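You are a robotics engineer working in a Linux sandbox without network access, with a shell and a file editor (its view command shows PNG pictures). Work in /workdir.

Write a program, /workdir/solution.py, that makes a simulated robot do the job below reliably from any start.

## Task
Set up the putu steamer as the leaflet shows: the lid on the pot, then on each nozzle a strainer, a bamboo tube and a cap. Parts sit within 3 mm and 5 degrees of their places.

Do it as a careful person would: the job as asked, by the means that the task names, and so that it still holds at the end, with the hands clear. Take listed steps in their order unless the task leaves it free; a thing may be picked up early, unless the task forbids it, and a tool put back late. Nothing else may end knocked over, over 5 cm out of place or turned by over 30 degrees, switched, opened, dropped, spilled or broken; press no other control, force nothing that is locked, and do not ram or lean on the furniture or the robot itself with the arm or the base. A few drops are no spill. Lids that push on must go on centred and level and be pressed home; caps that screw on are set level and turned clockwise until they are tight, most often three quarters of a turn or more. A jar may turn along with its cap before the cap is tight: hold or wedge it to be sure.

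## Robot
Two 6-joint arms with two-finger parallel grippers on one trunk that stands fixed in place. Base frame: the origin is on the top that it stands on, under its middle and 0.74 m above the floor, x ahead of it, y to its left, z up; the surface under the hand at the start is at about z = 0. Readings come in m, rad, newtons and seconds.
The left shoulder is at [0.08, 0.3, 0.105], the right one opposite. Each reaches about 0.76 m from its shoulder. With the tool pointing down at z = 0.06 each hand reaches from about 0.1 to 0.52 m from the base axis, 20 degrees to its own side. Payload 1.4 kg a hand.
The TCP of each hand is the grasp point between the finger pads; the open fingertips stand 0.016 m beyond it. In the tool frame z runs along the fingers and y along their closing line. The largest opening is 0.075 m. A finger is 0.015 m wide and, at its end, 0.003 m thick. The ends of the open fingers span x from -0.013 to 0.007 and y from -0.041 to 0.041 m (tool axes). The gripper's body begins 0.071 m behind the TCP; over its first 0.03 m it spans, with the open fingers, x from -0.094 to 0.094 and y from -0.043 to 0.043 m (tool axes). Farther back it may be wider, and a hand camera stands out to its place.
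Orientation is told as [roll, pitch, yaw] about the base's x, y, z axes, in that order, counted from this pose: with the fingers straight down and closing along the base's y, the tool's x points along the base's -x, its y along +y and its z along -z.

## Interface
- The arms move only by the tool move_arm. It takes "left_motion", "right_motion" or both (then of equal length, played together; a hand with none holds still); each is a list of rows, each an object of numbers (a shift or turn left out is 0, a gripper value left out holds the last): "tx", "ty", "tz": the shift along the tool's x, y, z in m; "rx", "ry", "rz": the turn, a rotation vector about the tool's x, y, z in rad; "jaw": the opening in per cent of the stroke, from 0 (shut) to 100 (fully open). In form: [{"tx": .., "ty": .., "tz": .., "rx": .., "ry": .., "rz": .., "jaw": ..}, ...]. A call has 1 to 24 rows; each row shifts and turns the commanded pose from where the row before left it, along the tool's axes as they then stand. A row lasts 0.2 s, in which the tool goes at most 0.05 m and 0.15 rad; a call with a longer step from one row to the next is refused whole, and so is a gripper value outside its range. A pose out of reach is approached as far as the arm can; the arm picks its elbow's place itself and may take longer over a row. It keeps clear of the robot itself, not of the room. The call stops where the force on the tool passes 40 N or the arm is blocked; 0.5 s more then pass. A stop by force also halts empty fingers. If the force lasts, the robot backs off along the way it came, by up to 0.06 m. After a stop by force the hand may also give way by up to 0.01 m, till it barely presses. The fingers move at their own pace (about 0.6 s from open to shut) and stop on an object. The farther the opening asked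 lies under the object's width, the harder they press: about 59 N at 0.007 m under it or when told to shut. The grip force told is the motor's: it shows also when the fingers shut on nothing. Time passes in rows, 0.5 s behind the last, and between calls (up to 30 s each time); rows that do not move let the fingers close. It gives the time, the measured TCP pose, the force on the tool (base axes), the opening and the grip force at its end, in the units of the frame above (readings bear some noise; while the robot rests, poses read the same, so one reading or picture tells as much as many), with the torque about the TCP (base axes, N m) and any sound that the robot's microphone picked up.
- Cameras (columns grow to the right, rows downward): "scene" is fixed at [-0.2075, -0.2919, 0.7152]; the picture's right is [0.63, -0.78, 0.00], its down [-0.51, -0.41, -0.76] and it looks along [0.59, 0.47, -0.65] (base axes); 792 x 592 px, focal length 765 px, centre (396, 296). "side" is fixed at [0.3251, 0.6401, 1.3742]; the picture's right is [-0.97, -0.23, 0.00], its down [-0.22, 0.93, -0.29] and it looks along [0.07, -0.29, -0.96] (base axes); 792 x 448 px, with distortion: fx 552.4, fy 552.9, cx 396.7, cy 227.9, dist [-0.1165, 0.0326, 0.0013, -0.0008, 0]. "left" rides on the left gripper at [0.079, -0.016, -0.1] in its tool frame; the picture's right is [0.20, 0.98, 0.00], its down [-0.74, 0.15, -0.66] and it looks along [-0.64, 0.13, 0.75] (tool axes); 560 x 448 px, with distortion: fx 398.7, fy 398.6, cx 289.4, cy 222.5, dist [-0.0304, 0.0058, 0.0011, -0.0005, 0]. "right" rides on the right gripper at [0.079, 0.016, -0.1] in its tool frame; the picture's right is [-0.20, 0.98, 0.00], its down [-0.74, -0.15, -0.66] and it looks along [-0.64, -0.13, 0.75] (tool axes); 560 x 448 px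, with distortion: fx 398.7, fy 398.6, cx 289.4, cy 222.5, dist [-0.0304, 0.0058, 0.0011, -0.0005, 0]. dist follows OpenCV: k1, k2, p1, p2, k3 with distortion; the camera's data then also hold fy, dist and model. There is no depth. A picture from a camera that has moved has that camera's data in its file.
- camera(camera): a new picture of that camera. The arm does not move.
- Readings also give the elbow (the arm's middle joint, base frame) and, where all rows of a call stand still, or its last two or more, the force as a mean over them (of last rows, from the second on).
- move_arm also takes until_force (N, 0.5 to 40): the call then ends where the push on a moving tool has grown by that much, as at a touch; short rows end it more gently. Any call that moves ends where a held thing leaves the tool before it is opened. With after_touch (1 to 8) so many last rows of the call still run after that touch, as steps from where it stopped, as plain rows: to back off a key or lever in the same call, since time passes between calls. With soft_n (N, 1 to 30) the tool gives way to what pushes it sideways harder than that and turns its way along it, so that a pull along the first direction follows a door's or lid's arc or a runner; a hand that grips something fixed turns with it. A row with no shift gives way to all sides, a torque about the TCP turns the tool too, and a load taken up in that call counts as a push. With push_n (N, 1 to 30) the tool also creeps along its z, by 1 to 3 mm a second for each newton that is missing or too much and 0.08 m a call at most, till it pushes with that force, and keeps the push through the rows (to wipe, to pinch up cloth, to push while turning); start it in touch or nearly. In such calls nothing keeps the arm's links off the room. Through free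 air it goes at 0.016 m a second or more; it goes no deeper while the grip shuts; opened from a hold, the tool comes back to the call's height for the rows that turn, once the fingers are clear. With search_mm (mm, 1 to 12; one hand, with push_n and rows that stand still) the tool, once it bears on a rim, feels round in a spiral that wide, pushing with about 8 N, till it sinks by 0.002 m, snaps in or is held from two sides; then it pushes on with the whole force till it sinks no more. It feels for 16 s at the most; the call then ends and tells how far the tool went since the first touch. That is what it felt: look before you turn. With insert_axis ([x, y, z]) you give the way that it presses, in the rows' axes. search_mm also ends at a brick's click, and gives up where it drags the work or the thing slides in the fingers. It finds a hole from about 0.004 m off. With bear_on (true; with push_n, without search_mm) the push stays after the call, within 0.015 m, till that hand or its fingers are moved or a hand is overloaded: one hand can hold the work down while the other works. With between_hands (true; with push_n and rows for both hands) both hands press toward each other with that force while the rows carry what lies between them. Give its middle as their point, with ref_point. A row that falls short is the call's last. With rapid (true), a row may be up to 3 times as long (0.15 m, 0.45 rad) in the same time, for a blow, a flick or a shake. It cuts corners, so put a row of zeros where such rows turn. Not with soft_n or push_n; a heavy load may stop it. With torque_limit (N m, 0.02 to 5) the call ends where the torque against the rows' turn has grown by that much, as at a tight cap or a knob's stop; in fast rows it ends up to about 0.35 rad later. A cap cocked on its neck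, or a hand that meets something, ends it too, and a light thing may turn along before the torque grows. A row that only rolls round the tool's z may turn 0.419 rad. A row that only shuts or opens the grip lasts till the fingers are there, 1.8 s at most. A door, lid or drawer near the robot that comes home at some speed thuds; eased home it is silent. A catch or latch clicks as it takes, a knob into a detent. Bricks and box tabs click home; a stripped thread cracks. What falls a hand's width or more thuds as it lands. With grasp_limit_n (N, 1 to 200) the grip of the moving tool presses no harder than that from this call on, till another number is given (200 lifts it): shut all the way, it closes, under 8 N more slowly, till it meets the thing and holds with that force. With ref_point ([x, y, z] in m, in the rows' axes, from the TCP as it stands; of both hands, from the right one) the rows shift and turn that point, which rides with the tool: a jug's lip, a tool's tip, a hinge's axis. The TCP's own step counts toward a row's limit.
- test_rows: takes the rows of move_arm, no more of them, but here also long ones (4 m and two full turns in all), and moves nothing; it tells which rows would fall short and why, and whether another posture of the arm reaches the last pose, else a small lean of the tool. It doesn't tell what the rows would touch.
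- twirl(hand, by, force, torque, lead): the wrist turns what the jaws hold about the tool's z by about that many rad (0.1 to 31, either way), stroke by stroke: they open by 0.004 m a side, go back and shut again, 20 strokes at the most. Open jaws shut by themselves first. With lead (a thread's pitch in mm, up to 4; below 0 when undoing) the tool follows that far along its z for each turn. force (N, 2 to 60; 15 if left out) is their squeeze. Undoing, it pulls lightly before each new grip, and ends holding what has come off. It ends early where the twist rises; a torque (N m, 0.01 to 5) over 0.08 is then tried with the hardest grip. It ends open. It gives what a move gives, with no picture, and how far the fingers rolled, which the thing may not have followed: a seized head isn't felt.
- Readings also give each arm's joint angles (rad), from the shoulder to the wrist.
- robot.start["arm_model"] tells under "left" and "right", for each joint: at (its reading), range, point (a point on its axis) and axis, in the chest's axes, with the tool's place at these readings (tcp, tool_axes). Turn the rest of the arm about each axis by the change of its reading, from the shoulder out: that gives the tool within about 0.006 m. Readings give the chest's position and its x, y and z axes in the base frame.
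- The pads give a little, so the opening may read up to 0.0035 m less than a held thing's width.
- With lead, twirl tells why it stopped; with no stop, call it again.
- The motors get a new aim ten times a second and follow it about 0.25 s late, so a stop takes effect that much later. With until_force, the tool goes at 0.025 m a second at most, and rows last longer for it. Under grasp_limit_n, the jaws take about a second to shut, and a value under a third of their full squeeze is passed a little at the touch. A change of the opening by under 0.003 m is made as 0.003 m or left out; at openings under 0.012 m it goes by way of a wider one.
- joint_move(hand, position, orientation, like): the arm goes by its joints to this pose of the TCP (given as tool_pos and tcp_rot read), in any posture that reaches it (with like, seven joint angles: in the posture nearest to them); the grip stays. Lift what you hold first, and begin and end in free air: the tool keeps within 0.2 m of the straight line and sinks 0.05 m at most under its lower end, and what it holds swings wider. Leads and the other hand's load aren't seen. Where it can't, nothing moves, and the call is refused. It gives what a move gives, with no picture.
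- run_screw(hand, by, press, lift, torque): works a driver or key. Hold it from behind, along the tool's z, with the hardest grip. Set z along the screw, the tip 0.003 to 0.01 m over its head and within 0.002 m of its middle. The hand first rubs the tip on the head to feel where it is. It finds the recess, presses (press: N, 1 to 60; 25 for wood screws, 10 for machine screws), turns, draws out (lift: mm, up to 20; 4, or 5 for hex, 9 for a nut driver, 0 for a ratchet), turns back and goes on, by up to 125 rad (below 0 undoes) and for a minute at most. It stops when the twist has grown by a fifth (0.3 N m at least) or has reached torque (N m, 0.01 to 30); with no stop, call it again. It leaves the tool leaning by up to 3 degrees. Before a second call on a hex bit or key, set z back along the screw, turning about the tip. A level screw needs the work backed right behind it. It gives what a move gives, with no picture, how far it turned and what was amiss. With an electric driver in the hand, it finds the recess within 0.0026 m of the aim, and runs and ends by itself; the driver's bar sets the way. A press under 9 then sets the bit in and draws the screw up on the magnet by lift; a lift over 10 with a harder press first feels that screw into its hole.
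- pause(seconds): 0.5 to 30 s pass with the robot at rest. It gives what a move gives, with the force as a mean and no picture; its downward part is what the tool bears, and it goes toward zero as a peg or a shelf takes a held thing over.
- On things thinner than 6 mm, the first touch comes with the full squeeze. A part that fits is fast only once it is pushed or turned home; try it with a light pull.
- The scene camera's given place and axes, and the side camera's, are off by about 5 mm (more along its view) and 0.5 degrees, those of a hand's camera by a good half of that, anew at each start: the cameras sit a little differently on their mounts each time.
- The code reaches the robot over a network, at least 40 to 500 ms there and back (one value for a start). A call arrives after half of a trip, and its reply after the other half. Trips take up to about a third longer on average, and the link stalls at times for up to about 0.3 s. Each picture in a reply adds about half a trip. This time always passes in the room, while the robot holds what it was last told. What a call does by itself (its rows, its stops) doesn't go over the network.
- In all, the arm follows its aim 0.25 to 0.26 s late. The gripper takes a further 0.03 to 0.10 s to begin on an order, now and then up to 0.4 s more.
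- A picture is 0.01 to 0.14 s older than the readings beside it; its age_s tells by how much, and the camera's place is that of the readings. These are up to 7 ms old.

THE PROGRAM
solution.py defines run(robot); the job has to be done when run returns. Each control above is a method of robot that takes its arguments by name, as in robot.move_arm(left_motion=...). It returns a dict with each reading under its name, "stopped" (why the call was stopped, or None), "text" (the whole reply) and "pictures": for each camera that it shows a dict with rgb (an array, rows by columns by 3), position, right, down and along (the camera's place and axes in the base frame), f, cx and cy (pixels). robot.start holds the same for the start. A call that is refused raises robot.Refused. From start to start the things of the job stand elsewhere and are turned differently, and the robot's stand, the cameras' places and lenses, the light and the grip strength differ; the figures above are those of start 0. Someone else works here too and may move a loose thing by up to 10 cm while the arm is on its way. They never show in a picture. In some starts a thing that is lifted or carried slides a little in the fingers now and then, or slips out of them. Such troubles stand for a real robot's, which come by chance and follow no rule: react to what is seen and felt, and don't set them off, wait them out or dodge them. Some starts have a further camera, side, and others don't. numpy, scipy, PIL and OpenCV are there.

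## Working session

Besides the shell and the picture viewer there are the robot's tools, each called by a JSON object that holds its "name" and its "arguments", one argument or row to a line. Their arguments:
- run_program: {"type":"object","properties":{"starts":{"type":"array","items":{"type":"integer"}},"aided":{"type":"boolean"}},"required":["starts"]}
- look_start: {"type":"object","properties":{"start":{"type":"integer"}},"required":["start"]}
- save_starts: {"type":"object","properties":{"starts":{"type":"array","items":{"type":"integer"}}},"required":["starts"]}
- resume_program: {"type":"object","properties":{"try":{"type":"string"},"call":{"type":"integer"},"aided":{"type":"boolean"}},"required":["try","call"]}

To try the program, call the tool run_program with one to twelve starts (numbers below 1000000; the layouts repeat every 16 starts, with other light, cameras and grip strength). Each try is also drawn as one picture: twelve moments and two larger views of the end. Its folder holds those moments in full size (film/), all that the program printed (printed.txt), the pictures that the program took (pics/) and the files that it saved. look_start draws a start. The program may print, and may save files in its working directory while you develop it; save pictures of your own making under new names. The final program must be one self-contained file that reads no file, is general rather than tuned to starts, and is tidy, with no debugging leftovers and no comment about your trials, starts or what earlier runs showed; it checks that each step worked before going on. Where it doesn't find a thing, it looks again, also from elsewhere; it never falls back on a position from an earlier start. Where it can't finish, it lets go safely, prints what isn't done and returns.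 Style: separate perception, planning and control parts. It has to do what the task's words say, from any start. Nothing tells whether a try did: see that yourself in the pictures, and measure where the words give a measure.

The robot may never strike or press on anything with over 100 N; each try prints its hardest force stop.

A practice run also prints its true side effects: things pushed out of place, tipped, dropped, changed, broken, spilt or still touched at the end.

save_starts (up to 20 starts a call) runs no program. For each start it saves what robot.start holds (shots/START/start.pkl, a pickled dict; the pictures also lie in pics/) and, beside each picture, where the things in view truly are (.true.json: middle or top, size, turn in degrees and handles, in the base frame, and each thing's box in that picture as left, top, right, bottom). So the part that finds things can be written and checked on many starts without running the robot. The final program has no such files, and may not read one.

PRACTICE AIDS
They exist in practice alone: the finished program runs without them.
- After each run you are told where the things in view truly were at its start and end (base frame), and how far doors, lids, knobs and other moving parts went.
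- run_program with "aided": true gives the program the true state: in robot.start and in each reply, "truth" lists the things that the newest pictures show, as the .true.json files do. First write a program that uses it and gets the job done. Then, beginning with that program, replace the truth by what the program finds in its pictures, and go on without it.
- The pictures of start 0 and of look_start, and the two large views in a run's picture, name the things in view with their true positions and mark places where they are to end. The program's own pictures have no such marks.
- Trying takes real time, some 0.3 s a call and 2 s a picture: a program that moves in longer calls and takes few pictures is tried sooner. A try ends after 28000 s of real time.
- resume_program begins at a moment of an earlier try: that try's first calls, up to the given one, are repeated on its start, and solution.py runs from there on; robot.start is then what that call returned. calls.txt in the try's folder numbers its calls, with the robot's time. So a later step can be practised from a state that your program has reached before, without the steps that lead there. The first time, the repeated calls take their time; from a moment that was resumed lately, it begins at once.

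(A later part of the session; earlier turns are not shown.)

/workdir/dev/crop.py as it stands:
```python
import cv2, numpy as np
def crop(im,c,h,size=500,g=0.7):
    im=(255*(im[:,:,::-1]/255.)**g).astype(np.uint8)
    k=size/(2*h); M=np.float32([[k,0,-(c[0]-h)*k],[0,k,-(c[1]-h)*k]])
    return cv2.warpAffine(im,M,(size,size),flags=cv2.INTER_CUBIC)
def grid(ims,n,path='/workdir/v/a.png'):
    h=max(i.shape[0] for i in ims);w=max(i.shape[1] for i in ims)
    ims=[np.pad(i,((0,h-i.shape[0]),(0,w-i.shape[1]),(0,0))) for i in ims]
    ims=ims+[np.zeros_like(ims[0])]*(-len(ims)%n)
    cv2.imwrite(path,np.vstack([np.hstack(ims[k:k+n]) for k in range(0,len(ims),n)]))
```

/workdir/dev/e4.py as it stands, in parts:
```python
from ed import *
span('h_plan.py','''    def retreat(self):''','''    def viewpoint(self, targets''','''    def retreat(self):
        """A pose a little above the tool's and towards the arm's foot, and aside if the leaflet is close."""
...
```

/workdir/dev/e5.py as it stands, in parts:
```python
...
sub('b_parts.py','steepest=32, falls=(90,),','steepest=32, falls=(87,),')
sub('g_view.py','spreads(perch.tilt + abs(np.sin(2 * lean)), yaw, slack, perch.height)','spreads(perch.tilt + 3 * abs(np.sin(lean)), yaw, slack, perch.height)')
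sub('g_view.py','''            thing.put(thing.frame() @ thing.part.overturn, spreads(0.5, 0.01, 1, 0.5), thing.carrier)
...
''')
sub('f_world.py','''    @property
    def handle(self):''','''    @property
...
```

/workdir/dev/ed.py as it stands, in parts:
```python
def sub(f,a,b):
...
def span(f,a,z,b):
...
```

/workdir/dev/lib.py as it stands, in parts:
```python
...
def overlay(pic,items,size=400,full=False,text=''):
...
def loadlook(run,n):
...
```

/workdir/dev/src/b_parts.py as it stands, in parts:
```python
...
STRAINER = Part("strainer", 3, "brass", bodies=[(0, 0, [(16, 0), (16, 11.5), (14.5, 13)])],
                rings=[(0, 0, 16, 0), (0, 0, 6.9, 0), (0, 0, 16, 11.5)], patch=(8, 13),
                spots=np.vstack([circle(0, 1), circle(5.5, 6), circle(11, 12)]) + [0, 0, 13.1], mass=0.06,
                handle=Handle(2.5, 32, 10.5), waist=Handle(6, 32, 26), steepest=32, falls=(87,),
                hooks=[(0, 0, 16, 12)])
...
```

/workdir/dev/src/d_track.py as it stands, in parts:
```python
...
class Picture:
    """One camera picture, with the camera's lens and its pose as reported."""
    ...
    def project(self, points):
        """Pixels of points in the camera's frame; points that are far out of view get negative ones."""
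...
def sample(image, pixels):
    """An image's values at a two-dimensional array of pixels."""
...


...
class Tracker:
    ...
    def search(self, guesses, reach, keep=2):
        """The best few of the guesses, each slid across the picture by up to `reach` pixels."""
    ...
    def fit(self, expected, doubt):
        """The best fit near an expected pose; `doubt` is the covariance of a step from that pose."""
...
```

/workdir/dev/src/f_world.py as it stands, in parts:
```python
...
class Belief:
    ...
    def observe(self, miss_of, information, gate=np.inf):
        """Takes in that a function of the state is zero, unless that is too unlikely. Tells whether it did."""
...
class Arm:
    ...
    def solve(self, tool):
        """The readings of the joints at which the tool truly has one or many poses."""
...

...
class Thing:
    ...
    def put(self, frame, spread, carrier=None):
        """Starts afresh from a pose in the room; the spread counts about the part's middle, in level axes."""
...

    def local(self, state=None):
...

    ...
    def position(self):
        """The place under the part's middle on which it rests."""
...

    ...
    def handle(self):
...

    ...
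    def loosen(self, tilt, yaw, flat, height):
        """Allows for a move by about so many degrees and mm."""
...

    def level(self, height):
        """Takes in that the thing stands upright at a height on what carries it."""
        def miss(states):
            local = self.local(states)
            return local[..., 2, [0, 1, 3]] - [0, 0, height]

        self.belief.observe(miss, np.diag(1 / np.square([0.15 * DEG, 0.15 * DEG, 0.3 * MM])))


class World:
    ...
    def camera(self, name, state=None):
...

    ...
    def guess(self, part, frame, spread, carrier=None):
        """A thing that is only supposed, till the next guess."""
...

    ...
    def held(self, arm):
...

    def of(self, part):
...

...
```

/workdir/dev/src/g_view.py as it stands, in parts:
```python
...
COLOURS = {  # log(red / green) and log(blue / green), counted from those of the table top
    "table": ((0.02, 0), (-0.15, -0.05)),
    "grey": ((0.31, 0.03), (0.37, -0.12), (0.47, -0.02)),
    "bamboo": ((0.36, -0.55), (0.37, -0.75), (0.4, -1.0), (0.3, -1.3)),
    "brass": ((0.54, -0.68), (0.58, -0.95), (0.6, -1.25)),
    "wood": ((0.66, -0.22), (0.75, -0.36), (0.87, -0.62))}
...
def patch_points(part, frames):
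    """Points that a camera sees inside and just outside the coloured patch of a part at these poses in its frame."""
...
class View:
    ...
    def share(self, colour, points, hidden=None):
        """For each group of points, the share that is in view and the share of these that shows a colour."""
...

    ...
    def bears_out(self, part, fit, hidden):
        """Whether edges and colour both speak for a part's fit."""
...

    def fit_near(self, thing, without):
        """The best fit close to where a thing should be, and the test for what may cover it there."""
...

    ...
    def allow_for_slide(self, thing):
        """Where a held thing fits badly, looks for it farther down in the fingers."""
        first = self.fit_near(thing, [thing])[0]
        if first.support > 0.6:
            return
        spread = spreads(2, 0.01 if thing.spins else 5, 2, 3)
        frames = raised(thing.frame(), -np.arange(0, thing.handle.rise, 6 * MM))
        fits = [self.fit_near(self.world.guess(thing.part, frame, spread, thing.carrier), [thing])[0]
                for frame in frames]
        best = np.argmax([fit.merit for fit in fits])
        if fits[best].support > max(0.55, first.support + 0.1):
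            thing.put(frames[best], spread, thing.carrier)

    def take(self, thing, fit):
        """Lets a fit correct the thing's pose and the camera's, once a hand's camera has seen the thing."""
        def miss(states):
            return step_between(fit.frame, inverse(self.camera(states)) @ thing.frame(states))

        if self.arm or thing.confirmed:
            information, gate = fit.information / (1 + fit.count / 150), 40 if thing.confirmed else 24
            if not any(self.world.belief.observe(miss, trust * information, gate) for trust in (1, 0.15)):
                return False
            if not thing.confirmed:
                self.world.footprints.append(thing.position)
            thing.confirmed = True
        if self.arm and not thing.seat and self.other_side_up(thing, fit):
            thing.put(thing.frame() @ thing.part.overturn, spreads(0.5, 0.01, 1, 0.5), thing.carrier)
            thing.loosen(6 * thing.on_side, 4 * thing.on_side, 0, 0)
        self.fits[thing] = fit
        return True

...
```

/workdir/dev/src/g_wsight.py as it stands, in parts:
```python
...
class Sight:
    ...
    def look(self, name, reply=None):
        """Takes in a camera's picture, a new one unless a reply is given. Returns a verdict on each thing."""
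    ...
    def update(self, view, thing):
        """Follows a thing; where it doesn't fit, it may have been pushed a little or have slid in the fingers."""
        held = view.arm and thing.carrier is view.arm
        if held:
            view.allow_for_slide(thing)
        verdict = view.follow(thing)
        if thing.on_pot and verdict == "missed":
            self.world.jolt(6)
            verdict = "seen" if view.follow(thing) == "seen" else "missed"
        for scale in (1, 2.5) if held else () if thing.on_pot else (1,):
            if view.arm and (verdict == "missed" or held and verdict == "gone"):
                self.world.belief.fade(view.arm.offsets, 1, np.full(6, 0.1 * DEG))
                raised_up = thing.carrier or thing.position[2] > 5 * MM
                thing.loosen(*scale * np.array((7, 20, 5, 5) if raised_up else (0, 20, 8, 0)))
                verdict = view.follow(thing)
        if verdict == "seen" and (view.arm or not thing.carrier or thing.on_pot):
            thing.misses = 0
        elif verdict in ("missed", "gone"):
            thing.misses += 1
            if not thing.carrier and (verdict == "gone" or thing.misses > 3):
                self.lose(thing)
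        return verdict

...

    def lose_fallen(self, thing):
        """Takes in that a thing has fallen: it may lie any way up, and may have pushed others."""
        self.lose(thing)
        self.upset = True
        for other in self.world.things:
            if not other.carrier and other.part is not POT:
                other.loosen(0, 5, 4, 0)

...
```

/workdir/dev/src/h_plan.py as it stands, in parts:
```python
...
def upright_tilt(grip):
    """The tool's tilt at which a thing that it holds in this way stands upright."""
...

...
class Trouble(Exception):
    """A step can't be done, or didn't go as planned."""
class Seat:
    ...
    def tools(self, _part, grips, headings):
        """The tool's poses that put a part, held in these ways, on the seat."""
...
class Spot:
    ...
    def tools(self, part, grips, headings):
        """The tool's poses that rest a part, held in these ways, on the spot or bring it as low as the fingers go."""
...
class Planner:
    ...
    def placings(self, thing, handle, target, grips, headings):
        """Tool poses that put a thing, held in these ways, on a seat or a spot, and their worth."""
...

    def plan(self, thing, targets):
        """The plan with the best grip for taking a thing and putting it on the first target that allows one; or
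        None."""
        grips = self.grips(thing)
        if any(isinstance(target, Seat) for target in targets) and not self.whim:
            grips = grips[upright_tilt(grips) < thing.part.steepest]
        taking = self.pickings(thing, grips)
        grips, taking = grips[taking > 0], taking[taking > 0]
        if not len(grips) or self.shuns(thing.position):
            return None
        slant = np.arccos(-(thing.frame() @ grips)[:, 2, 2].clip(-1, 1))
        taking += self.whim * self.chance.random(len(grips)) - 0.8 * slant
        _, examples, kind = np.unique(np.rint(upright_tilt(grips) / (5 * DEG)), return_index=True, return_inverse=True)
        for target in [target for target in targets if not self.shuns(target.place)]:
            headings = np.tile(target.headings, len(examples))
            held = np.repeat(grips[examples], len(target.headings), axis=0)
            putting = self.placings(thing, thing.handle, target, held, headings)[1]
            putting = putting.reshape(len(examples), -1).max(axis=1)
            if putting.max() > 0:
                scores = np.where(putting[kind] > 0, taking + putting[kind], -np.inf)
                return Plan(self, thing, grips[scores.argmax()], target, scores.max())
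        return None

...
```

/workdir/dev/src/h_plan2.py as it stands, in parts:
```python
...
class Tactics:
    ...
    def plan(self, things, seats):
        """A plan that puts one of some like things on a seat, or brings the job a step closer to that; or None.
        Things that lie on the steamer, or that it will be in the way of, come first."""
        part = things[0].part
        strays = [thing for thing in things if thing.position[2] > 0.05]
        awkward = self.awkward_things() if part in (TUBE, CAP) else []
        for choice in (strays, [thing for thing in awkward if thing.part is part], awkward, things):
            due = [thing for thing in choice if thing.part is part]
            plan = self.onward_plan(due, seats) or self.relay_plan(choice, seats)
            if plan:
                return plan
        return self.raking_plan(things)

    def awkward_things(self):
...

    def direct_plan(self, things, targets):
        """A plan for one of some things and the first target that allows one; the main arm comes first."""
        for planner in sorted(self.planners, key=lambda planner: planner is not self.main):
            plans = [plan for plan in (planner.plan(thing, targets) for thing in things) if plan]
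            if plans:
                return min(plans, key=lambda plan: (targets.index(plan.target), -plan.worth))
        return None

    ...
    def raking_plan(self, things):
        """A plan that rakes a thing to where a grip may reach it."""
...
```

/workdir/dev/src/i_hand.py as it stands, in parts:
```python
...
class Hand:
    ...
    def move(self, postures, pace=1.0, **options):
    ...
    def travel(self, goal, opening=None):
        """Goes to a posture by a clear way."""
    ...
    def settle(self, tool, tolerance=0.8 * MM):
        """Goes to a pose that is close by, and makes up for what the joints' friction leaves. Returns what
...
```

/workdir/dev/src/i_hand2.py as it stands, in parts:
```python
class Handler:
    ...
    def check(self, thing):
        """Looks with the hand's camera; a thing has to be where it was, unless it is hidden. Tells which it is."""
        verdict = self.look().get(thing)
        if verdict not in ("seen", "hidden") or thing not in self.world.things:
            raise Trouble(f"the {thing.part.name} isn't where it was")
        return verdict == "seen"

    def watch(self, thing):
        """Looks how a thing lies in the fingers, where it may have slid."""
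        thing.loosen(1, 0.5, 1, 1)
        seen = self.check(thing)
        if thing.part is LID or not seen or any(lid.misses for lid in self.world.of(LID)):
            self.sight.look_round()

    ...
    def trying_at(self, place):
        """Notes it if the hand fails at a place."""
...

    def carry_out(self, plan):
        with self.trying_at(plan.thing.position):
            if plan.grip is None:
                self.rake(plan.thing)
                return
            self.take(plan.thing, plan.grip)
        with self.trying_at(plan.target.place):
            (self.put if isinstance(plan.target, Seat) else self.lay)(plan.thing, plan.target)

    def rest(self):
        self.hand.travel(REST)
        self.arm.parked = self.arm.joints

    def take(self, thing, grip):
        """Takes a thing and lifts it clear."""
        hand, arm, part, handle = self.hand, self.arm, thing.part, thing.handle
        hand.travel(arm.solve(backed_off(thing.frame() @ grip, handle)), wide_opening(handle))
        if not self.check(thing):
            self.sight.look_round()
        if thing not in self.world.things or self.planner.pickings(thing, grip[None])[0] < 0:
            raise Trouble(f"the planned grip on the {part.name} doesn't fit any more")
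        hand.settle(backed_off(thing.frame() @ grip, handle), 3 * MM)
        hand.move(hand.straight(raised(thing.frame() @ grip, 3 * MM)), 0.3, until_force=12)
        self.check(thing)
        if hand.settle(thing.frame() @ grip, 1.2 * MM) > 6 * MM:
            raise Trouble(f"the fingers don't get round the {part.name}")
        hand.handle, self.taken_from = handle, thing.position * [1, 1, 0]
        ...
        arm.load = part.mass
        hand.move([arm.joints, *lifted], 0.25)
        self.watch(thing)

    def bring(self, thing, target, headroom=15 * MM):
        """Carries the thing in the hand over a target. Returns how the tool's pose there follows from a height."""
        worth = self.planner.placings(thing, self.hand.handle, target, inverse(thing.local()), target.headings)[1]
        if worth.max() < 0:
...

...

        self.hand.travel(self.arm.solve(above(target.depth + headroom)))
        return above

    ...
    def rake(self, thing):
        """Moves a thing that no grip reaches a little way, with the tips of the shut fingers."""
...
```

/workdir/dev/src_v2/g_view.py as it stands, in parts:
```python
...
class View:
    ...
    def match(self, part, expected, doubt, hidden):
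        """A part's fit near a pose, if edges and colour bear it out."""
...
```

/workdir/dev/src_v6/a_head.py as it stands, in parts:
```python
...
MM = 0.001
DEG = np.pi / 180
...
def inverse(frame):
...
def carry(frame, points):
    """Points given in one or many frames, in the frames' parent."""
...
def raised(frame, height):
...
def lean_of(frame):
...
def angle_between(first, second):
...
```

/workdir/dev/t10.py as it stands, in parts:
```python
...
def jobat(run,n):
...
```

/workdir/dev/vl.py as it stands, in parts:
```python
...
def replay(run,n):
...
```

```bash
cd /workdir/dev; sed -n '265,280p;302,412p' ../runs/023_start113/log.txt | cut -c1-170
```

```text
fill strainer (cpu 80)
  #95 scene c216 0.4s tub:0.85 tub:0.84 tub:0.83 cap:0.64 cap:0.94 cap:0.88
  #96 side c217 0.3s lid:1.00 tub:0.68x28 tub:0.70 tub:0.78 cap:0.65 cap:0.67
shifting_plan strainer[0.736 0.193 -0.000] (cpu 81)
take strainer[0.736 0.193 -0.000] (cpu 84)
    c218 505s l m1 at[595.6 170.6 134.1] t35 err[-3.1 -1.2 -3.3] F[-2 1 -1] gap55.9 
    c219 508s l m11 at[710.6 196.9 53.0] t50 err[-2.6 -1.1 4.3] F[-0 -0 -0] gap55.9 
  #97 left c220 0.2s str:0.95s11
TROUBLE the planned grip on the strainer doesn't fit any more
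recover (cpu 84)
    c221 513s l m11 at[685.3 200.8 101.1] t50 err[-0.6 -1.0 -5.8] F[2 -0 -0] gap55.9 
  #98 left c222 0.2s str:0.99s17
  #99 scene c223 0.3s lid:0.94 tub:0.90 tub:0.84 tub:0.84 cap:0.57 cap:0.94 cap:0.87 str:0.75
  #100 side c224 0.3s lid:0.81 tub:0.69 tub:0.56 tub:0.79 cap:0.61 cap:0.73 str:0.95
fill strainer (cpu 85)
  #101 scene c225 0.4s lid:0.92 tub:0.89 tub:0.83 tub:0.84 cap:0.60 cap:0.94 cap:0.88 str:0.75
fill strainer (cpu 94)
  #110 scene c245 0.3s tub:0.78 tub:0.83 tub:0.82 cap:0.76 cap:0.94 cap:0.90
  #111 side c246 0.2s tub:0.66x20 tub:0.65 tub:0.73 cap:0.66 cap:0.70
shifting_plan strainer[0.699 0.193 -0.000] (cpu 94)
take strainer[0.699 0.193 -0.000] (cpu 97)
    c247 573s l m1 at[519.7 202.4 171.3] t26 err[-1.8 0.2 -3.6] F[6 -1 2] gap56.1 
    c248 577s l m12 at[679.1 200.5 51.3] t45 err[-1.1 -1.3 2.0] F[-2 -0 -0] gap56.1 
  #112 left c249 0.2s str:0.91s19
    c250 580s l m4 at[679.3 201.8 50.4] t45 err[-1.4 -1.3 1.1] F[-2 -0 -0] gap56.1 
    c251 582s l m7 at[688.7 198.7 22.6] t44 err[-3.5 0.5 1.0] F[-3 1 -1] gap56.1 
  #113 left c252 0.2s str:0.81
    c253 585s l m4 at[688.6 199.1 18.0] t45 err[-2.7 1.7 -0.6] F[-1 0 -0] gap56.1 
    c254 587s l m4 at[691.4 197.6 21.7] t45 err[0.2 0.2 3.1] F[-0 0 -0] gap56.1 
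    c255 589s l m4 at[691.2 196.4 21.0] t45 err[0.0 -0.9 2.4] F[-1 1 0] gap56.1 
    c256 591s l m4 at[691.0 196.8 17.7] t45 err[-0.1 -0.5 -0.9] F[-6 1 1] gap56.1 
    c257 593s l m1 at[692.1 196.6 15.5] t45 err[1.0 -0.7 -3.1] F[0 -0 -1] gap31.1 
    c258 596s l m8 at[693.0 196.5 34.8] t45 err[1.0 -0.1 -5.4] F[-2 0 -0] gap31.1 
  #114 left c259 0.8s str*:MISSED0.68 str*:MISSED0.51 str*:MISSED0.50
TROUBLE the strainer isn't where it was
recover (cpu 98)
    c260 600s l m7 at[694.0 195.8 48.1] t45 err[0.9 -0.6 -1.6] F[-1 0 -1] gap31.1 
  #115 left c261 1.0s str*:MISSED0.55 str*:MISSED0.55 str*:MISSED0.55
set_down strainer[0.700 0.193 0.032] (cpu 99)
lay strainer[0.700 0.193 0.032] spot[0.70 0.19 0.00]L0 (cpu 99)
    c262 603s l m4 at[690.7 197.1 30.3] t45 err[-1.4 0.5 -3.0] F[2 -0 0] gap31.1 
  #116 left c263 0.7s str*:MISSED0.73 str*:MISSED0.73 str*:MISSED0.73
    c264 607s l m5 at[691.4 196.9 25.4] t45 err[-0.7 0.3 2.1] F[1 0 1] gap31.1 
    c265 609s l m6 at[691.9 196.5 21.6] t45 err[-0.2 -0.0 5.3] F[-0 0 1] gap31.1 
    c266 610s l m1 at[692.4 196.8 18.6] t45 err[-2.2 0.7 -3.0] F[0 -0 0] gap43.9 
    c267 613s l m7 at[679.1 201.2 41.1] t45 err[-1.7 -0.9 -7.9] F[1 -1 0] gap43.9 
  #117 left c268 0.3s NEW:str[0.71 0.19 0.00]
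  #118 scene c269 0.2s lid:0.87 tub:0.86 tub:0.83 tub:0.85 cap:0.62 cap:0.92 cap:0.89 str:0.87
  #119 side c270 0.3s lid:0.77 tub:0.71x23 tub:0.57 tub:0.75 cap:0.48 cap:0.63 cap:0.73 str:0.99
fill strainer (cpu 101)
  #120 scene c271 0.3s lid:0.88 tub:0.89 tub:0.85 tub:0.81 cap:0.64 cap:0.94 cap:0.80 str:0.87
  #121 side c272 0.3s lid:0.77 tub:0.71x24 tub:0.55 tub:0.78x16 cap:0.63 cap:0.76 str:0.99
take strainer[0.706 0.193 0.000] (cpu 102)
    c273 620s l m6 at[683.9 198.8 49.4] t45 err[-1.9 1.0 0.0] F[-3 0 0] gap55.9 
  #122 left c274 0.2s str:0.95s18
    c275 623s l m4 at[685.2 198.0 50.3] t45 err[-1.7 2.0 0.8] F[-2 1 -1] gap55.9 
    c276 626s l m7 at[697.3 194.4 23.3] t45 err[-1.8 1.4 1.7] F[-1 2 -1] gap55.9 
  #123 left c277 0.1s str:0.80
    c278 629s l m4 at[697.1 194.1 18.7] t45 err[-1.9 1.1 -0.1] F[-1 0 0] gap55.9 
    c279 631s l m4 at[697.9 193.4 19.0] t45 err[-1.0 0.6 0.3] F[-2 -0 0] gap55.9 
    c280 632s l m4 at[697.9 193.3 19.0] t45 err[-1.0 0.5 0.3] F[-1 0 -1] gap55.9 
    c281 634s l m4 at[698.8 192.9 18.6] t45 err[0.0 0.2 -0.1] F[-2 0 0] gap55.9 
    c282 636s l m1 at[699.9 192.7 17.8] t45 err[1.1 0.0 -0.8] F[-1 1 0] gap31.5 
    c283 639s l m8 at[700.0 192.5 37.0] t45 err[0.2 -0.0 -5.5] F[0 -0 -0] gap31.5 
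  #124 left c284 0.3s str*:0.69
put strainer[0.706 0.191 0.019] seat1 (cpu 103)
    c285 646s l m20 at[547.5 162.7 213.9] t55 err[0.7 1.5 -2.1] F[2 -0 1] gap31.5 
    c286 651s l m20 at[341.5 193.3 133.2] t45 err[1.7 -1.0 2.8] F[0 -0 -0] gap31.5 
  #125 left c287 0.4s lid:0.79 tub:0.76 str:0.85 str*:0.74
      miss [-1.5 -0.7 24.1] lean 0.2
    c288 654s l m5 at[341.3 194.6 121.5] t46 err[-0.4 -0.0 2.1] F[0 -1 1] gap31.5 
    c289 656s l m4 at[341.6 194.4 119.7] t45 err[-0.2 -0.2 0.1] F[-0 1 -0] gap31.5 
  #126 left c290 0.4s lid:0.82 tub:0.74x20 str:0.84 str*:0.77
      miss [-0.8 -1.5 11.9] lean 0.3
    c291 659s l m4 at[341.2 194.8 118.7] t45 err[-0.5 -0.4 -0.4] F[-1 -0 -1] gap31.5 
  #127 left c292 0.5s lid:0.82 tub:0.72 str:0.80 str*:0.78
      miss [0.1 -0.3 11.1] lean 0.4
    c293 663s l m8 at[343.9 193.9 113.0] t47 err[3.0 -1.5 8.6] F[-2 0 4] gap31.3 
  #128 left c294 0.6s lid:0.84 tub:0.77 str:0.77 str*:MISSED0.44 str*:0.56
      miss [-7.0 -1.2 9.1] lean 11.7
    c295 669s l m19 at[354.0 193.7 110.4] t56 err[4.8 -3.7 9.0] F[1 -0 2] gap31.1 
    c296 674s l m19 at[356.8 197.5 109.7] t61 err[5.7 -0.7 8.6] F[1 0 0] gap31.1 
  #129 left c297 0.6s lid:0.71 str:0.59 str*:0.61x23
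      miss [10.2 -0.9 7.8] lean 2.1
    c298 677s l m7 at[356.2 198.3 116.5] t61 err[-0.5 0.2 -2.4] F[-0 -0 -1] gap31.1 
    c299 679s l m5 at[349.3 199.4 112.7] t59 err[0.4 -0.3 -0.2] F[0 0 0] gap31.1 
  #130 left c300 1.0s lid:0.68 tub:HIDDEN0.73 str:0.51x17 str:0.58 str*:MISSED0.39 str*:MISSED0.40 str*:MISSED0.38
TROUBLE the strainer isn't where it was
recover (cpu 107)
    c301 684s l m9 at[348.1 199.4 139.8] t59 err[-1.0 0.4 -2.5] F[-1 0 -0] gap31.1 
  #131 left c302 1.4s lid:0.77 tub:HIDDEN0.68 str:0.68 str:0.75 str*:MISSED0.72 str*:MISSED0.72 str*:MISSED0.72
set_down strainer[0.347 0.193 0.128] (cpu 108)
lay strainer[0.347 0.193 0.128] spot[0.71 0.19 0.00]L10 (cpu 111)
    c303 694s l m20 at[565.8 171.4 193.7] t59 err[-1.7 -0.3 3.3] F[-1 0 0] gap31.1 
    c304 699s l m20 at[706.0 197.0 38.5] t50 err[-1.2 -1.0 5.6] F[-2 0 0] gap31.1 
  #132 left c305 0.9s str*:MISSED0.39 str*:0.54
    c306 704s l m12 at[655.4 200.7 49.7] t47 err[16.4 2.5 4.8] F[7 -0 -2] gap31.1 
    c307 708s l m14 at[655.4 200.7 51.2] t48 err[16.4 2.6 13.3] F[6 -1 -1] gap31.1 
    c308 709s l m1 at[655.5 200.9 51.4] t48 err[14.0 3.2 8.4] F[1 1 -2] gap43.9 
    c309 712s l m9 at[651.8 205.5 72.1] t50 err[9.7 1.9 -9.8] F[3 -0 -5] gap43.9 
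  #133 left c310 0.2s NEW:str[0.63 0.21 0.00]
  #134 scene c311 0.3s tub:0.90 tub:0.84 tub:0.83 cap:0.62 cap:0.94 cap:0.84
  #135 side c312 0.3s lid:0.86x21 tub:0.73 tub:0.69 tub:0.75 cap:0.62 cap:0.69 str:0.80x18
fill strainer (cpu 113)
  #136 scene c313 0.4s tub:0.87 tub:0.82 tub:0.85 cap:0.64 cap:0.92 cap:0.85
  #137 side c314 0.3s lid:0.87 tub:0.71x38 tub:0.67 tub:0.73 cap:0.61 cap:0.69 str:0.85
take strainer[0.624 0.207 0.000] (cpu 114)
    c315 722s l m12 at[610.7 218.9 52.0] t35 err[-2.4 -0.3 0.5] F[-1 1 -0] gap55.9 
  #138 left c316 0.4s str:MISSED0.31 str:MISSED0.32
TROUBLE the strainer isn't where it was
recover (cpu 115)
    c317 726s l m11 at[596.7 231.2 96.7] t34 err[-2.2 -0.2 -8.8] F[-0 -0 -1] gap55.9 
  #139 left c318 0.4s str:MISSED0.27 str:MISSED0.22
  #140 scene c319 0.4s lid:0.85x19 tub:0.90 tub:0.83 tub:0.83 cap:0.66 cap:0.92 cap:0.86 str:0.78
  #141 side c320 0.4s lid:0.78 tub:0.65 tub:0.55 tub:0.73 cap:0.64 cap:0.61 cap:0.69 str:0.94
    c321 735s l m15 at[544.7 241.2 127.0] t23 err[-0.4 0.8 -4.2] F[3 1 0] gap75.0 
  #142 left c322 0.3s str:MISSED0.42 str:MISSED0.42
    c323 741s l m17 at[380.7 244.3 169.8] t16 err[-1.2 0.3 -1.9] F[1 -1 1] gap75.0 
  #143 left c324 1.2s lid:MISSED0.56 lid:MISSED0.49 str:0.78s19 str:0.91s19 str:0.48
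    c325 747s l m8 at[275.0 290.6 145.2] t0 err[-0.8 -1.1 -1.6] F[1 -0 -1] gap75.0 
  #144 left c326 0.4s lid:0.76 tub:0.93 cap:0.76x16 cap:HIDDEN0.84 str:0.88s19
fill strainer (cpu 121)
  #145 scene c327 0.4s tub:0.91 tub:0.83 tub:0.87 cap:0.92 cap:0.79
  #146 side c328 0.3s lid:0.87x16 tub:0.71 tub:0.77 tub:0.76 cap:0.76 cap:0.76 str:1.00 str:0.90
take strainer[0.640 0.204 0.000] (cpu 122)
    c329 752s l m1 at[277.0 293.1 146.6] t1 err[-1.9 -0.5 -1.1] F[0 1 1] gap55.9 
    c330 757s l m19 at[622.5 212.8 49.2] t35 err[-3.9 0.4 -0.1] F[-2 0 -0] gap55.9 
```

```bash
cd /workdir/dev; python vl.py 380 4 023.113:113:str 023.113:114:str 023.113:116:str 023.113:124:str 023.113:127:str 023.113:128:str 023.113:129:str 023.113:130:str 023.113:131:str 023.113:132:all 023.113:133:all 023.113:138:str
```

```text
(no output)
```

View /workdir/v/a.png

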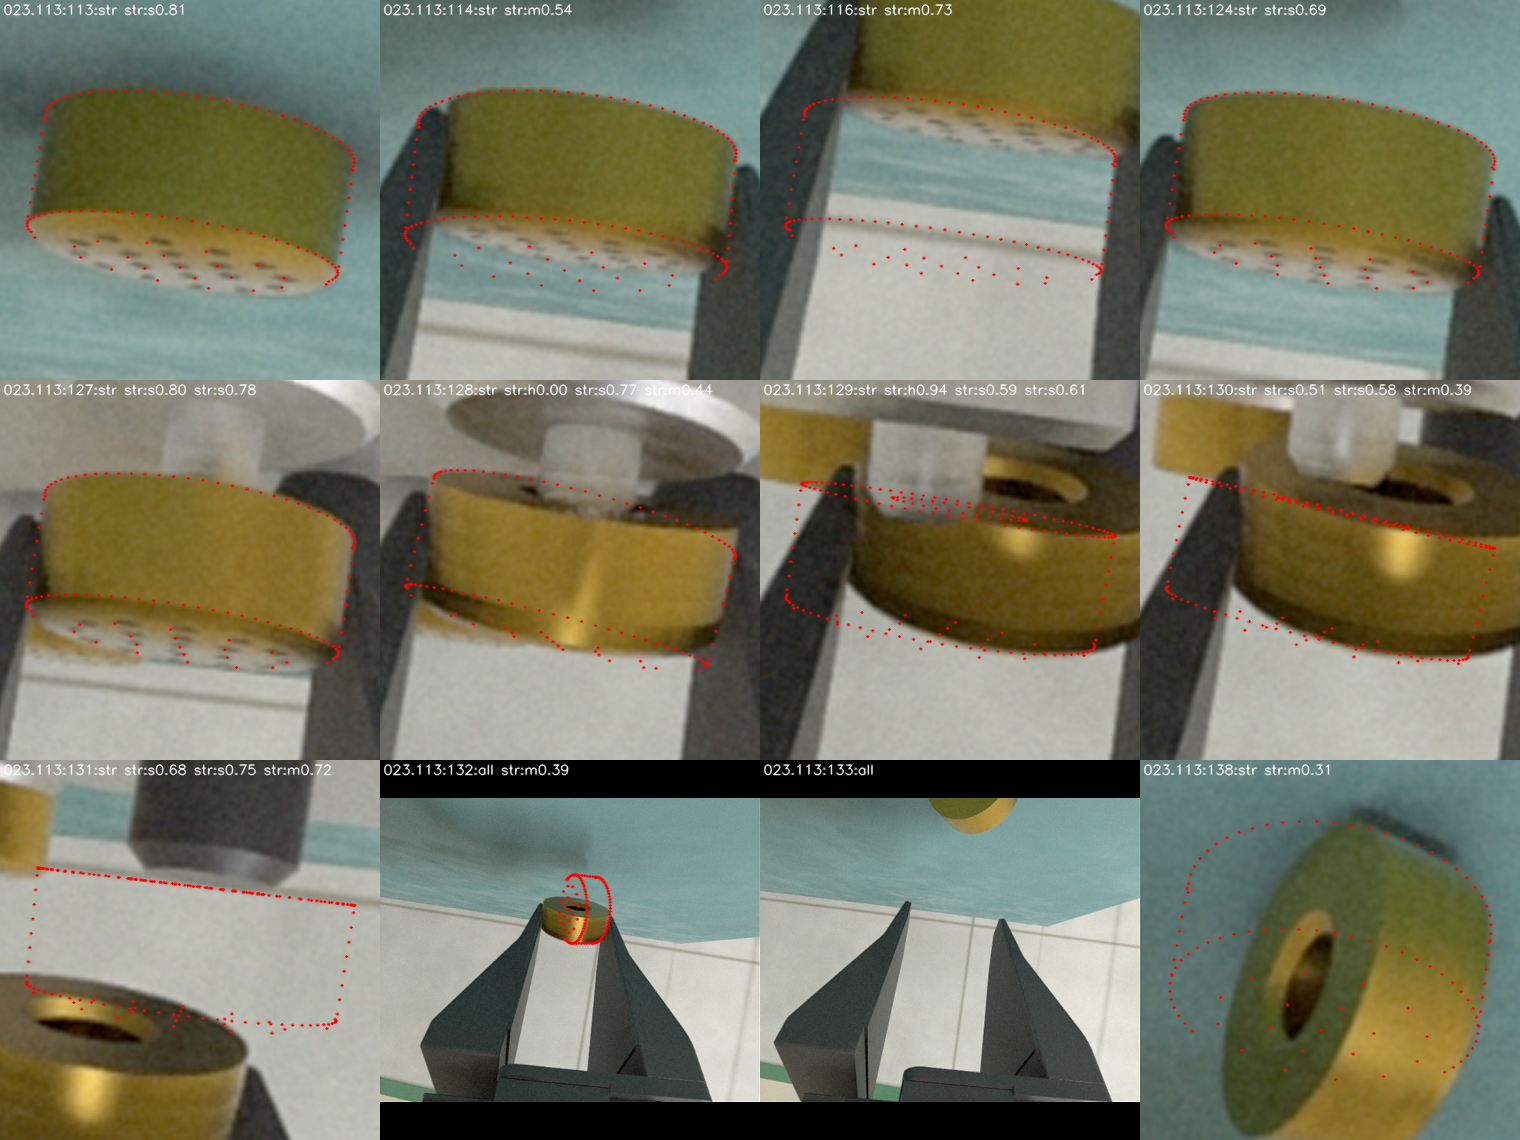

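```bash
cd /workdir/dev; sed -n '412,500p' ../runs/023_start113/log.txt | grep -v "^    c" | sed -E 's/ (tub|cap|lid):[A-Z]*[0-9.]+(x[0-9]+)?//g' | cut -c1-170; python - <<'EOF'
import re,glob
for f in sorted(glob.glob('/workdir/runs/*/log.txt')):
    cur=''; out=[]
    for i,l in enumerate(open(f)):
        if re.match(r'put |take |release|recover',l):
            if out: print(f.split('/')[-2],cur[:14],out,'->',l[:10]); out=[]
            cur=l
        m=re.match(r'      miss \[(\S+) (\S+) (\S+)\] lean (\S+)',l)
        if m and cur.startswith('put') and float(m[4])>4: out.append((i+1,float(m[3]),float(m[4])))
EOF
```

```text
  #147 left c331 0.4s str:MISSED0.36 str:MISSED0.37
TROUBLE the strainer isn't where it was
recover (cpu 123)
  #148 left c333 0.4s str:MISSED0.39 str:MISSED0.38
  #149 scene c334 0.4s str:0.86
  #150 side c335 0.3s str:0.85
  #151 left c337 0.2s str:0.48x19
fill strainer (cpu 125)
  #152 scene c338 0.4s str:0.85
  #153 side c339 0.3s str:0.90
turning_plan strainer[0.629 0.210 0.000] (cpu 126)
TROUBLE no strainer can be reached
recover (cpu 128)
  #154 left c341 0.2s str:MISSED0.37 str:MISSED0.38
  #155 scene c342 0.4s str:0.83
  #156 side c343 0.3s str:0.85
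  #157 left c345 0.2s str:0.50x17
fill strainer (cpu 131)
  #158 scene c346 0.2s
  #159 side c347 0.3s str:0.90
take strainer[0.625 0.211 0.001] (cpu 132)
  #160 left c350 0.4s str:MISSED0.24 str:MISSED0.25
TROUBLE the strainer isn't where it was
recover (cpu 132)
  #161 left c352 0.2s
  #162 scene c353 0.4s str:0.74
  #163 side c354 0.4s str:0.80
  #164 left c356 1.0s str:0.86s19 str:0.89s19 str:MISSED0.38 str:MISSED0.50
  #165 left c358 0.4s str:HIDDEN0.90 str:0.91s19x18 str:MISSED0.44 str:MISSED0.39
  #166 left c360 0.4s
  #167 left c362 0.2s
  #168 left c364 0.3s str:MISSED0.36 str:MISSED0.36 DEL:str[0.63 0.21 0.00]
  #169 left c366 0.4s str:0.97s19 str:0.91s19x20
  #170 scene c367 0.4s
  #171 side c368 0.3s
  #172 left c370 0.3s str:HIDDEN0.91
  #173 scene c371 0.3s str:0.83 NEW:str[0.63 0.21 0.00]
  #174 side c372 0.3s str:0.95 str:0.95
  #175 left c374 0.2s str:0.83s19 str:0.58
fill strainer (cpu 146)
  #176 scene c375 0.3s str:0.75 str:0.65
  #177 side c376 0.4s str:0.90
take strainer[0.634 0.209 0.000] (cpu 147)
  #178 left c379 0.3s str:MISSED0.24 str:MISSED0.35
TROUBLE the strainer isn't where it was
recover (cpu 148)
  #179 left c381 0.3s str:MISSED0.49x51 str:MISSED0.50x40
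  #180 scene c382 0.3s str:0.73
  #181 side c383 0.2s str:0.85
  #182 left c385 0.2s str:0.89s19x33 str:0.84s19x31 str:0.64
fill strainer (cpu 150)
  #183 scene c386 0.3s str:0.79
  #184 side c387 0.3s
shifting_plan strainer[0.636 0.211 0.000] (cpu 150)
TROUBLE no strainer can be reached
recover (cpu 153)
  #185 left c389 0.5s str:0.85s15x22 str:0.84s19x21 str:0.59
  #186 scene c390 0.2s str:0.83
  #187 side c391 0.2s
fill strainer (cpu 154)
  #188 scene c392 0.2s str:0.79
  #189 side c393 0.3s
take strainer[0.635 0.212 0.000] (cpu 155)
  #190 left c396 0.2s str:MISSED0.18 str:MISSED0.25
TROUBLE the strainer isn't where it was
recover (cpu 156)
013_start20 put strainer[0 [(1511, 11.1, 5.1)] -> recover (c
013_start20 put strainer[0 [(1614, 9.5, 6.7)] -> recover (c
016_start65 put strainer[0 [(338, 8.0, 8.7)] -> recover (c
019_start104 put strainer[0 [(181, 37.6, 179.5)] -> recover (c
020_start27 put tube[0.385 [(620, 24.2, 4.7)] -> release tu
020_start27 put tube[0.383 [(688, 23.9, 4.6), (708, 24.1, 5.0), (718, 23.8, 4.7), (721, 23.8, 5.2)] -> recover (c
020_start27 put tube[0.385 [(986, 23.7, 4.6), (1000, 23.3, 5.2), (1011, 23.6, 4.9)] -> recover (c
020_start31 put tube[0.295 [(324, 54.6, 12.9), (331, 24.6, 5.5)] -> recover (c
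020_start31 put strainer[0 [(498, 4.5, 29.4)] -> recover (c
020_start31 put strainer[0 [(554, 4.9, 21.1), (559, 1.0, 17.4)] -> release st
023_start113 put strainer[0 [(365, 9.1, 11.7)] -> recover (c
```

```bash
cd /workdir/dev; cat > t20.py <<'EOF'
from lib import *
import re,random
random.seed(1); E={}
for f in sorted(glob.glob('/workdir/runs/0[12]*/log.txt')):
    if not re.search(r'/0(1[6-9]|2)',f): continue
    run=f.split('/')[-2].replace('_start','.')
    ns=[int(m[1]) for m in re.finditer(r'#(\d+) left[^\n]*\w\*:0\.[6-9]',open(f).read())]
    for n in random.sample(ns,min(len(ns),22)):
        try: w=loadlook(run,n+1)['world']
        except FileNotFoundError: continue
        th=w.held(w.arms['left'])
        if th:
            L=th.local(); E.setdefault((th.part.name,bool(th.fallen)),[]).append((np.degrees(np.arcsin(L[1,2])),1e3*carry(L,[0,0,th.handle.height])[1]))
for k,v in sorted(E.items()): v=np.array(v); print(k,len(v),'deg',np.percentile(v[:,0],[0,5,50,95,100]).round(1),'mm',np.percentile(v[:,1],[0,5,50,95,100]).round(1))
EOF
python t20.py; cat > /tmp/c.py <<'EOF'
import sys; sys.path.insert(0,'/workdir/dev')
from vl import *
for n in (113,114,124):
    d,w,v=replay('023.113',n); th=[t for t in w.of(STRAINER) if not t.seat][0]; fit,h=v.fit_near(th,[th]); P=patch_points(STRAINER,fit.frame)[0]; px=np.rint(v.picture.project(P)).astype(int)
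    print(n,fit.support,fit.count,v.share('brass',P,h),collections.Counter(list(COLOURS)[c] for c in v.classes[px[:,1],px[:,0]]))
EOF
python /tmp/c.py
```

```text
('cap', False) 175 deg [-0.4 -0.3  0.   0.3  0.7] mm [-0.3 -0.1  0.3  0.7  0.9]
('lid', False) 73 deg [-0.3 -0.2 -0.1  0.1  0.1] mm [-0.3 -0.1  0.1  0.4  0.8]
('strainer', False) 235 deg [-1.1 -0.5 -0.   0.5  3.4] mm [-6.3 -0.5  0.   0.4  2.4]
('strainer', True) 8 deg [-0.9 -0.7 -0.1  0.6  0.8] mm [-3.1 -2.8 -0.7 -0.1 -0.1]
('tube', False) 184 deg [-0.3 -0.2 -0.1  0.2  0.7] mm [-0.5 -0.4  0.2  0.6  0.9]
('tube', True) 6 deg [-0.1 -0.1  0.2  0.6  0.8] mm [-0.3 -0.3  0.2  0.6  0.6]
113 0.8072778491164538 128 (np.float64(1.0), np.float64(0.5607476635514018)) Counter({'bamboo': 12, 'brass': 12, 'grey': 8})
114 0.5419255777007413 124 (np.float64(1.0), np.float64(0.37383177570093457)) Counter({'table': 10, 'brass': 9, 'bamboo': 6, 'grey': 6, 'wood': 1})
124 0.6928494215700435 111 (np.float64(1.0), np.float64(0.4984423676012461)) Counter({'brass': 11, 'bamboo': 10, 'grey': 9, 'wood': 2})
```

```bash
cd /workdir/dev; cp -r src src_v7; python - <<'EOF'
from ed import *
sub('f_world.py','''    def level(self, height):''','''    def pinch(self):
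        """Takes in that the fingers hold the thing's axis midway between them, square to their closing line."""
        def miss(states):
            local = self.local(states)
            return np.stack([local[..., 1, 2], carry(local, self.part.middle)[..., 1]], axis=-1)

        self.belief.observe(miss, np.diag(1 / np.square([1 * DEG, 1 * MM])))

    def level(self, height):''')
sub('g_wsight.py','''(0, 20, 8, 0)))
''','''(0, 20, 8, 0)))
                if held:
                    thing.pinch()
''')
sub('g_wsight.py','''    def lose_fallen(self, thing):''','''    def doubt(self, thing):
        """Takes in that a loose thing looks wrong from close by: it may lie another way up than was thought."""
        thing.confirmed, self.upset = False, True

    def lose_fallen(self, thing):''')
span('g_view.py','''        frames = raised(thing.frame(), -np.arange''','''    def take(self''','''        best, most = None, 0.0
        for frame in raised(thing.frame(), -np.arange(0, thing.handle.rise, 6 * MM)):
            fit, hidden = self.fit_near(self.world.guess(thing.part, frame, spread, thing.carrier), [thing])
            better = fit.support > max(0.55, first.support + 0.1) and fit.merit > most
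            if better and self.bears_out(thing.part, fit, hidden):
                best, most = frame, fit.merit
        if most:
            thing.put(best, spread, thing.carrier)

''')
f='i_hand2.py'
sub(f,'''        if verdict not in ("seen", "hidden") or thing not in self.world.things:
''','''        if verdict == "missed" and not thing.carrier:
            self.sight.doubt(thing)
        if verdict not in ("seen", "hidden") or thing not in self.world.things:
''')
span(f,'''    def carry_out(self, plan):''','''    def rest(self)''','''    def carry_out(self, plan):
        thing, seating = plan.thing, isinstance(plan.target, Seat)
        with self.trying_at(thing.position):
            if plan.grip is None:
                self.rake(thing)
                return
            self.take(thing, plan.grip)
            (self.watch if seating else self.glance)(thing)
        with self.trying_at(plan.target.place):
            (self.put if seating else self.lay)(thing, plan.target)

''')
sub(f,'''    def watch(self, thing):
        """Looks how a thing lies in the fingers, where it may have slid."""
''','''    def glance(self, thing):
        """Looks how a thing lies in the fingers, where it may have slid."""
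        thing.loosen(1, 0.5, 1, 1)
        self.look()

    def watch(self, thing):
        """Makes sure how a thing lies in the fingers, and where it is to go."""
''')
sub(f,'''        hand.move([arm.joints, *lifted], 0.25)
        self.watch(thing)
''','''        hand.move([arm.joints, *lifted], 0.25)
''')
sub(f,'''        thing.loosen(1, 0.5, 1, 1)
        self.look()
        hand.settle(above(5''','''        self.glance(thing)
        hand.settle(above(5''')
span(f,'''        worth = self.planner.placings(thing, self.hand.handle, target, inverse(thing.local()), target.headings)[1]''','''        self.hand.travel(self.arm.solve(above''','''        planned = thing.local()
        worth = self.planner.placings(thing, self.hand.handle, target, inverse(planned), target.headings)[1]
        if worth.max() < 0:
            raise Trouble(f"the {thing.part.name} can't be put down there as it lies in the fingers")

        def above(height):
            if angle_between(planned[:3, 2], thing.local()[:3, 2]) > 8 * DEG:
                raise Trouble(f"the {thing.part.name} has tipped in the fingers")
            return raised(target.tools(thing.part, inverse(thing.local()), target.headings[worth.argmax()]), height)

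''')
f='h_plan.py'
span(f,'''    def plan(self, thing, targets):''','''            grips = grips[upright_tilt''','''    def plan(self, thing, targets, steep=False):
        """The plan with the best grip for taking a thing and putting it on the first target that allows one; or
        None. A grip that is too steep for a good view of a seat is left out, unless it is allowed."""
        grips = self.grips(thing)
        if any(isinstance(target, Seat) for target in targets) and not steep:
''')
f='h_plan2.py'
sub(f,'''        return self.raking_plan(things)
''','''        upright = [thing for thing in things if not thing.fallen]
        return self.raking_plan(things) or self.direct_plan(upright, seats, steep=True)
''')
sub(f,'''    def direct_plan(self, things, targets):''','''    def direct_plan(self, things, targets, steep=False):''')
sub(f,'''planner.plan(thing, targets) for thing''','''planner.plan(thing, targets, steep) for thing''')
EOF
cat > t21.py <<'EOF'
# replay consecutive looks from a saved state (arm poses come from the pictures)
from t10 import *
run,a,b=sys.argv[1],int(sys.argv[2]),int(sys.argv[3]); j=jobat(run,a); w=j.world; ims=[]
for n in range(a,b+1):
    d=loadlook(run,n)
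    for k,x in w.arms.items(): x.opening=d['world'].arms[k].opening
    for th in w.things:
        if isinstance(th.carrier,Arm) and d['name']==th.carrier.side: th.loosen(1,.5,1,1)
    if 'doubt' in sys.argv and n==a+1:
        for th in w.things:
            if th.misses and not th.carrier: j.sight.doubt(th)
    r=j.sight.look(d['name'],{'pictures':{d['name']:d['data']}})
    T=[th for th in w.things if th.part.name.startswith(sys.argv[4]) and not th.seat]
    print(n,d['name'],*[f"{'*' if isinstance(th.carrier,Arm) else ''}{r.get(th)} {th.position.round(3)} L{lean_of(th.frame())/DEG:.0f} c{th.confirmed}"+(f' tilt{upright_tilt(inverse(th.local()))/DEG:.0f}' if isinstance(th.carrier,Arm) else '') for th in T])
    if d['name'] in w.arms: ims.append(overlay(Picture(d['data']),[(th.part,inverse(w.camera(d['name']))@th.frame()) for th in T],380,text=str(n)))
if ims: grid(ims,4)
EOF
python t21.py 023.113 138 142 str doubt; cp ../v/a.png ../v/b.png; python t21.py 023.113 114 116 str;  cp ../v/a.png ../v/c.png; python t21.py 023.113 127 132 str; python - <<'EOF'
import cv2,numpy as np
I=[cv2.imread(f'/workdir/v/{n}.png') for n in 'cab']; W=max(i.shape[1] for i in I)
cv2.imwrite('/workdir/v/a.png',np.vstack([np.pad(i,((0,0),(0,W-i.shape[1]),(0,0))) for i in I]))
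EOF
```

```text
138 left missed [0.624 0.207 0.   ] L0 cTrue
139 left None [0.622 0.212 0.   ] L91 cTrue
140 scene hidden [0.621 0.212 0.   ] L91 cTrue
141 side hidden [0.62  0.213 0.   ] L91 cTrue
142 left seen [0.62  0.211 0.   ] L91 cTrue
114 left *missed [0.699 0.194 0.019] L0 cTrue tilt45
115 left *missed [0.7   0.193 0.032] L0 cTrue tilt45
116 left *missed [0.697 0.194 0.014] L0 cTrue tilt45
127 left *seen [0.346 0.192 0.101] L0 cTrue tilt45
128 left *seen [0.349 0.191 0.097] L3 cTrue tilt47
129 left *seen [0.362 0.196 0.09 ] L13 cTrue tilt74
130 left *seen [0.355 0.196 0.093] L15 cTrue tilt74
131 left *seen [0.354 0.196 0.12 ] L15 cTrue tilt74
132 left *seen [0.712 0.195 0.016] L24 cTrue tilt74
```

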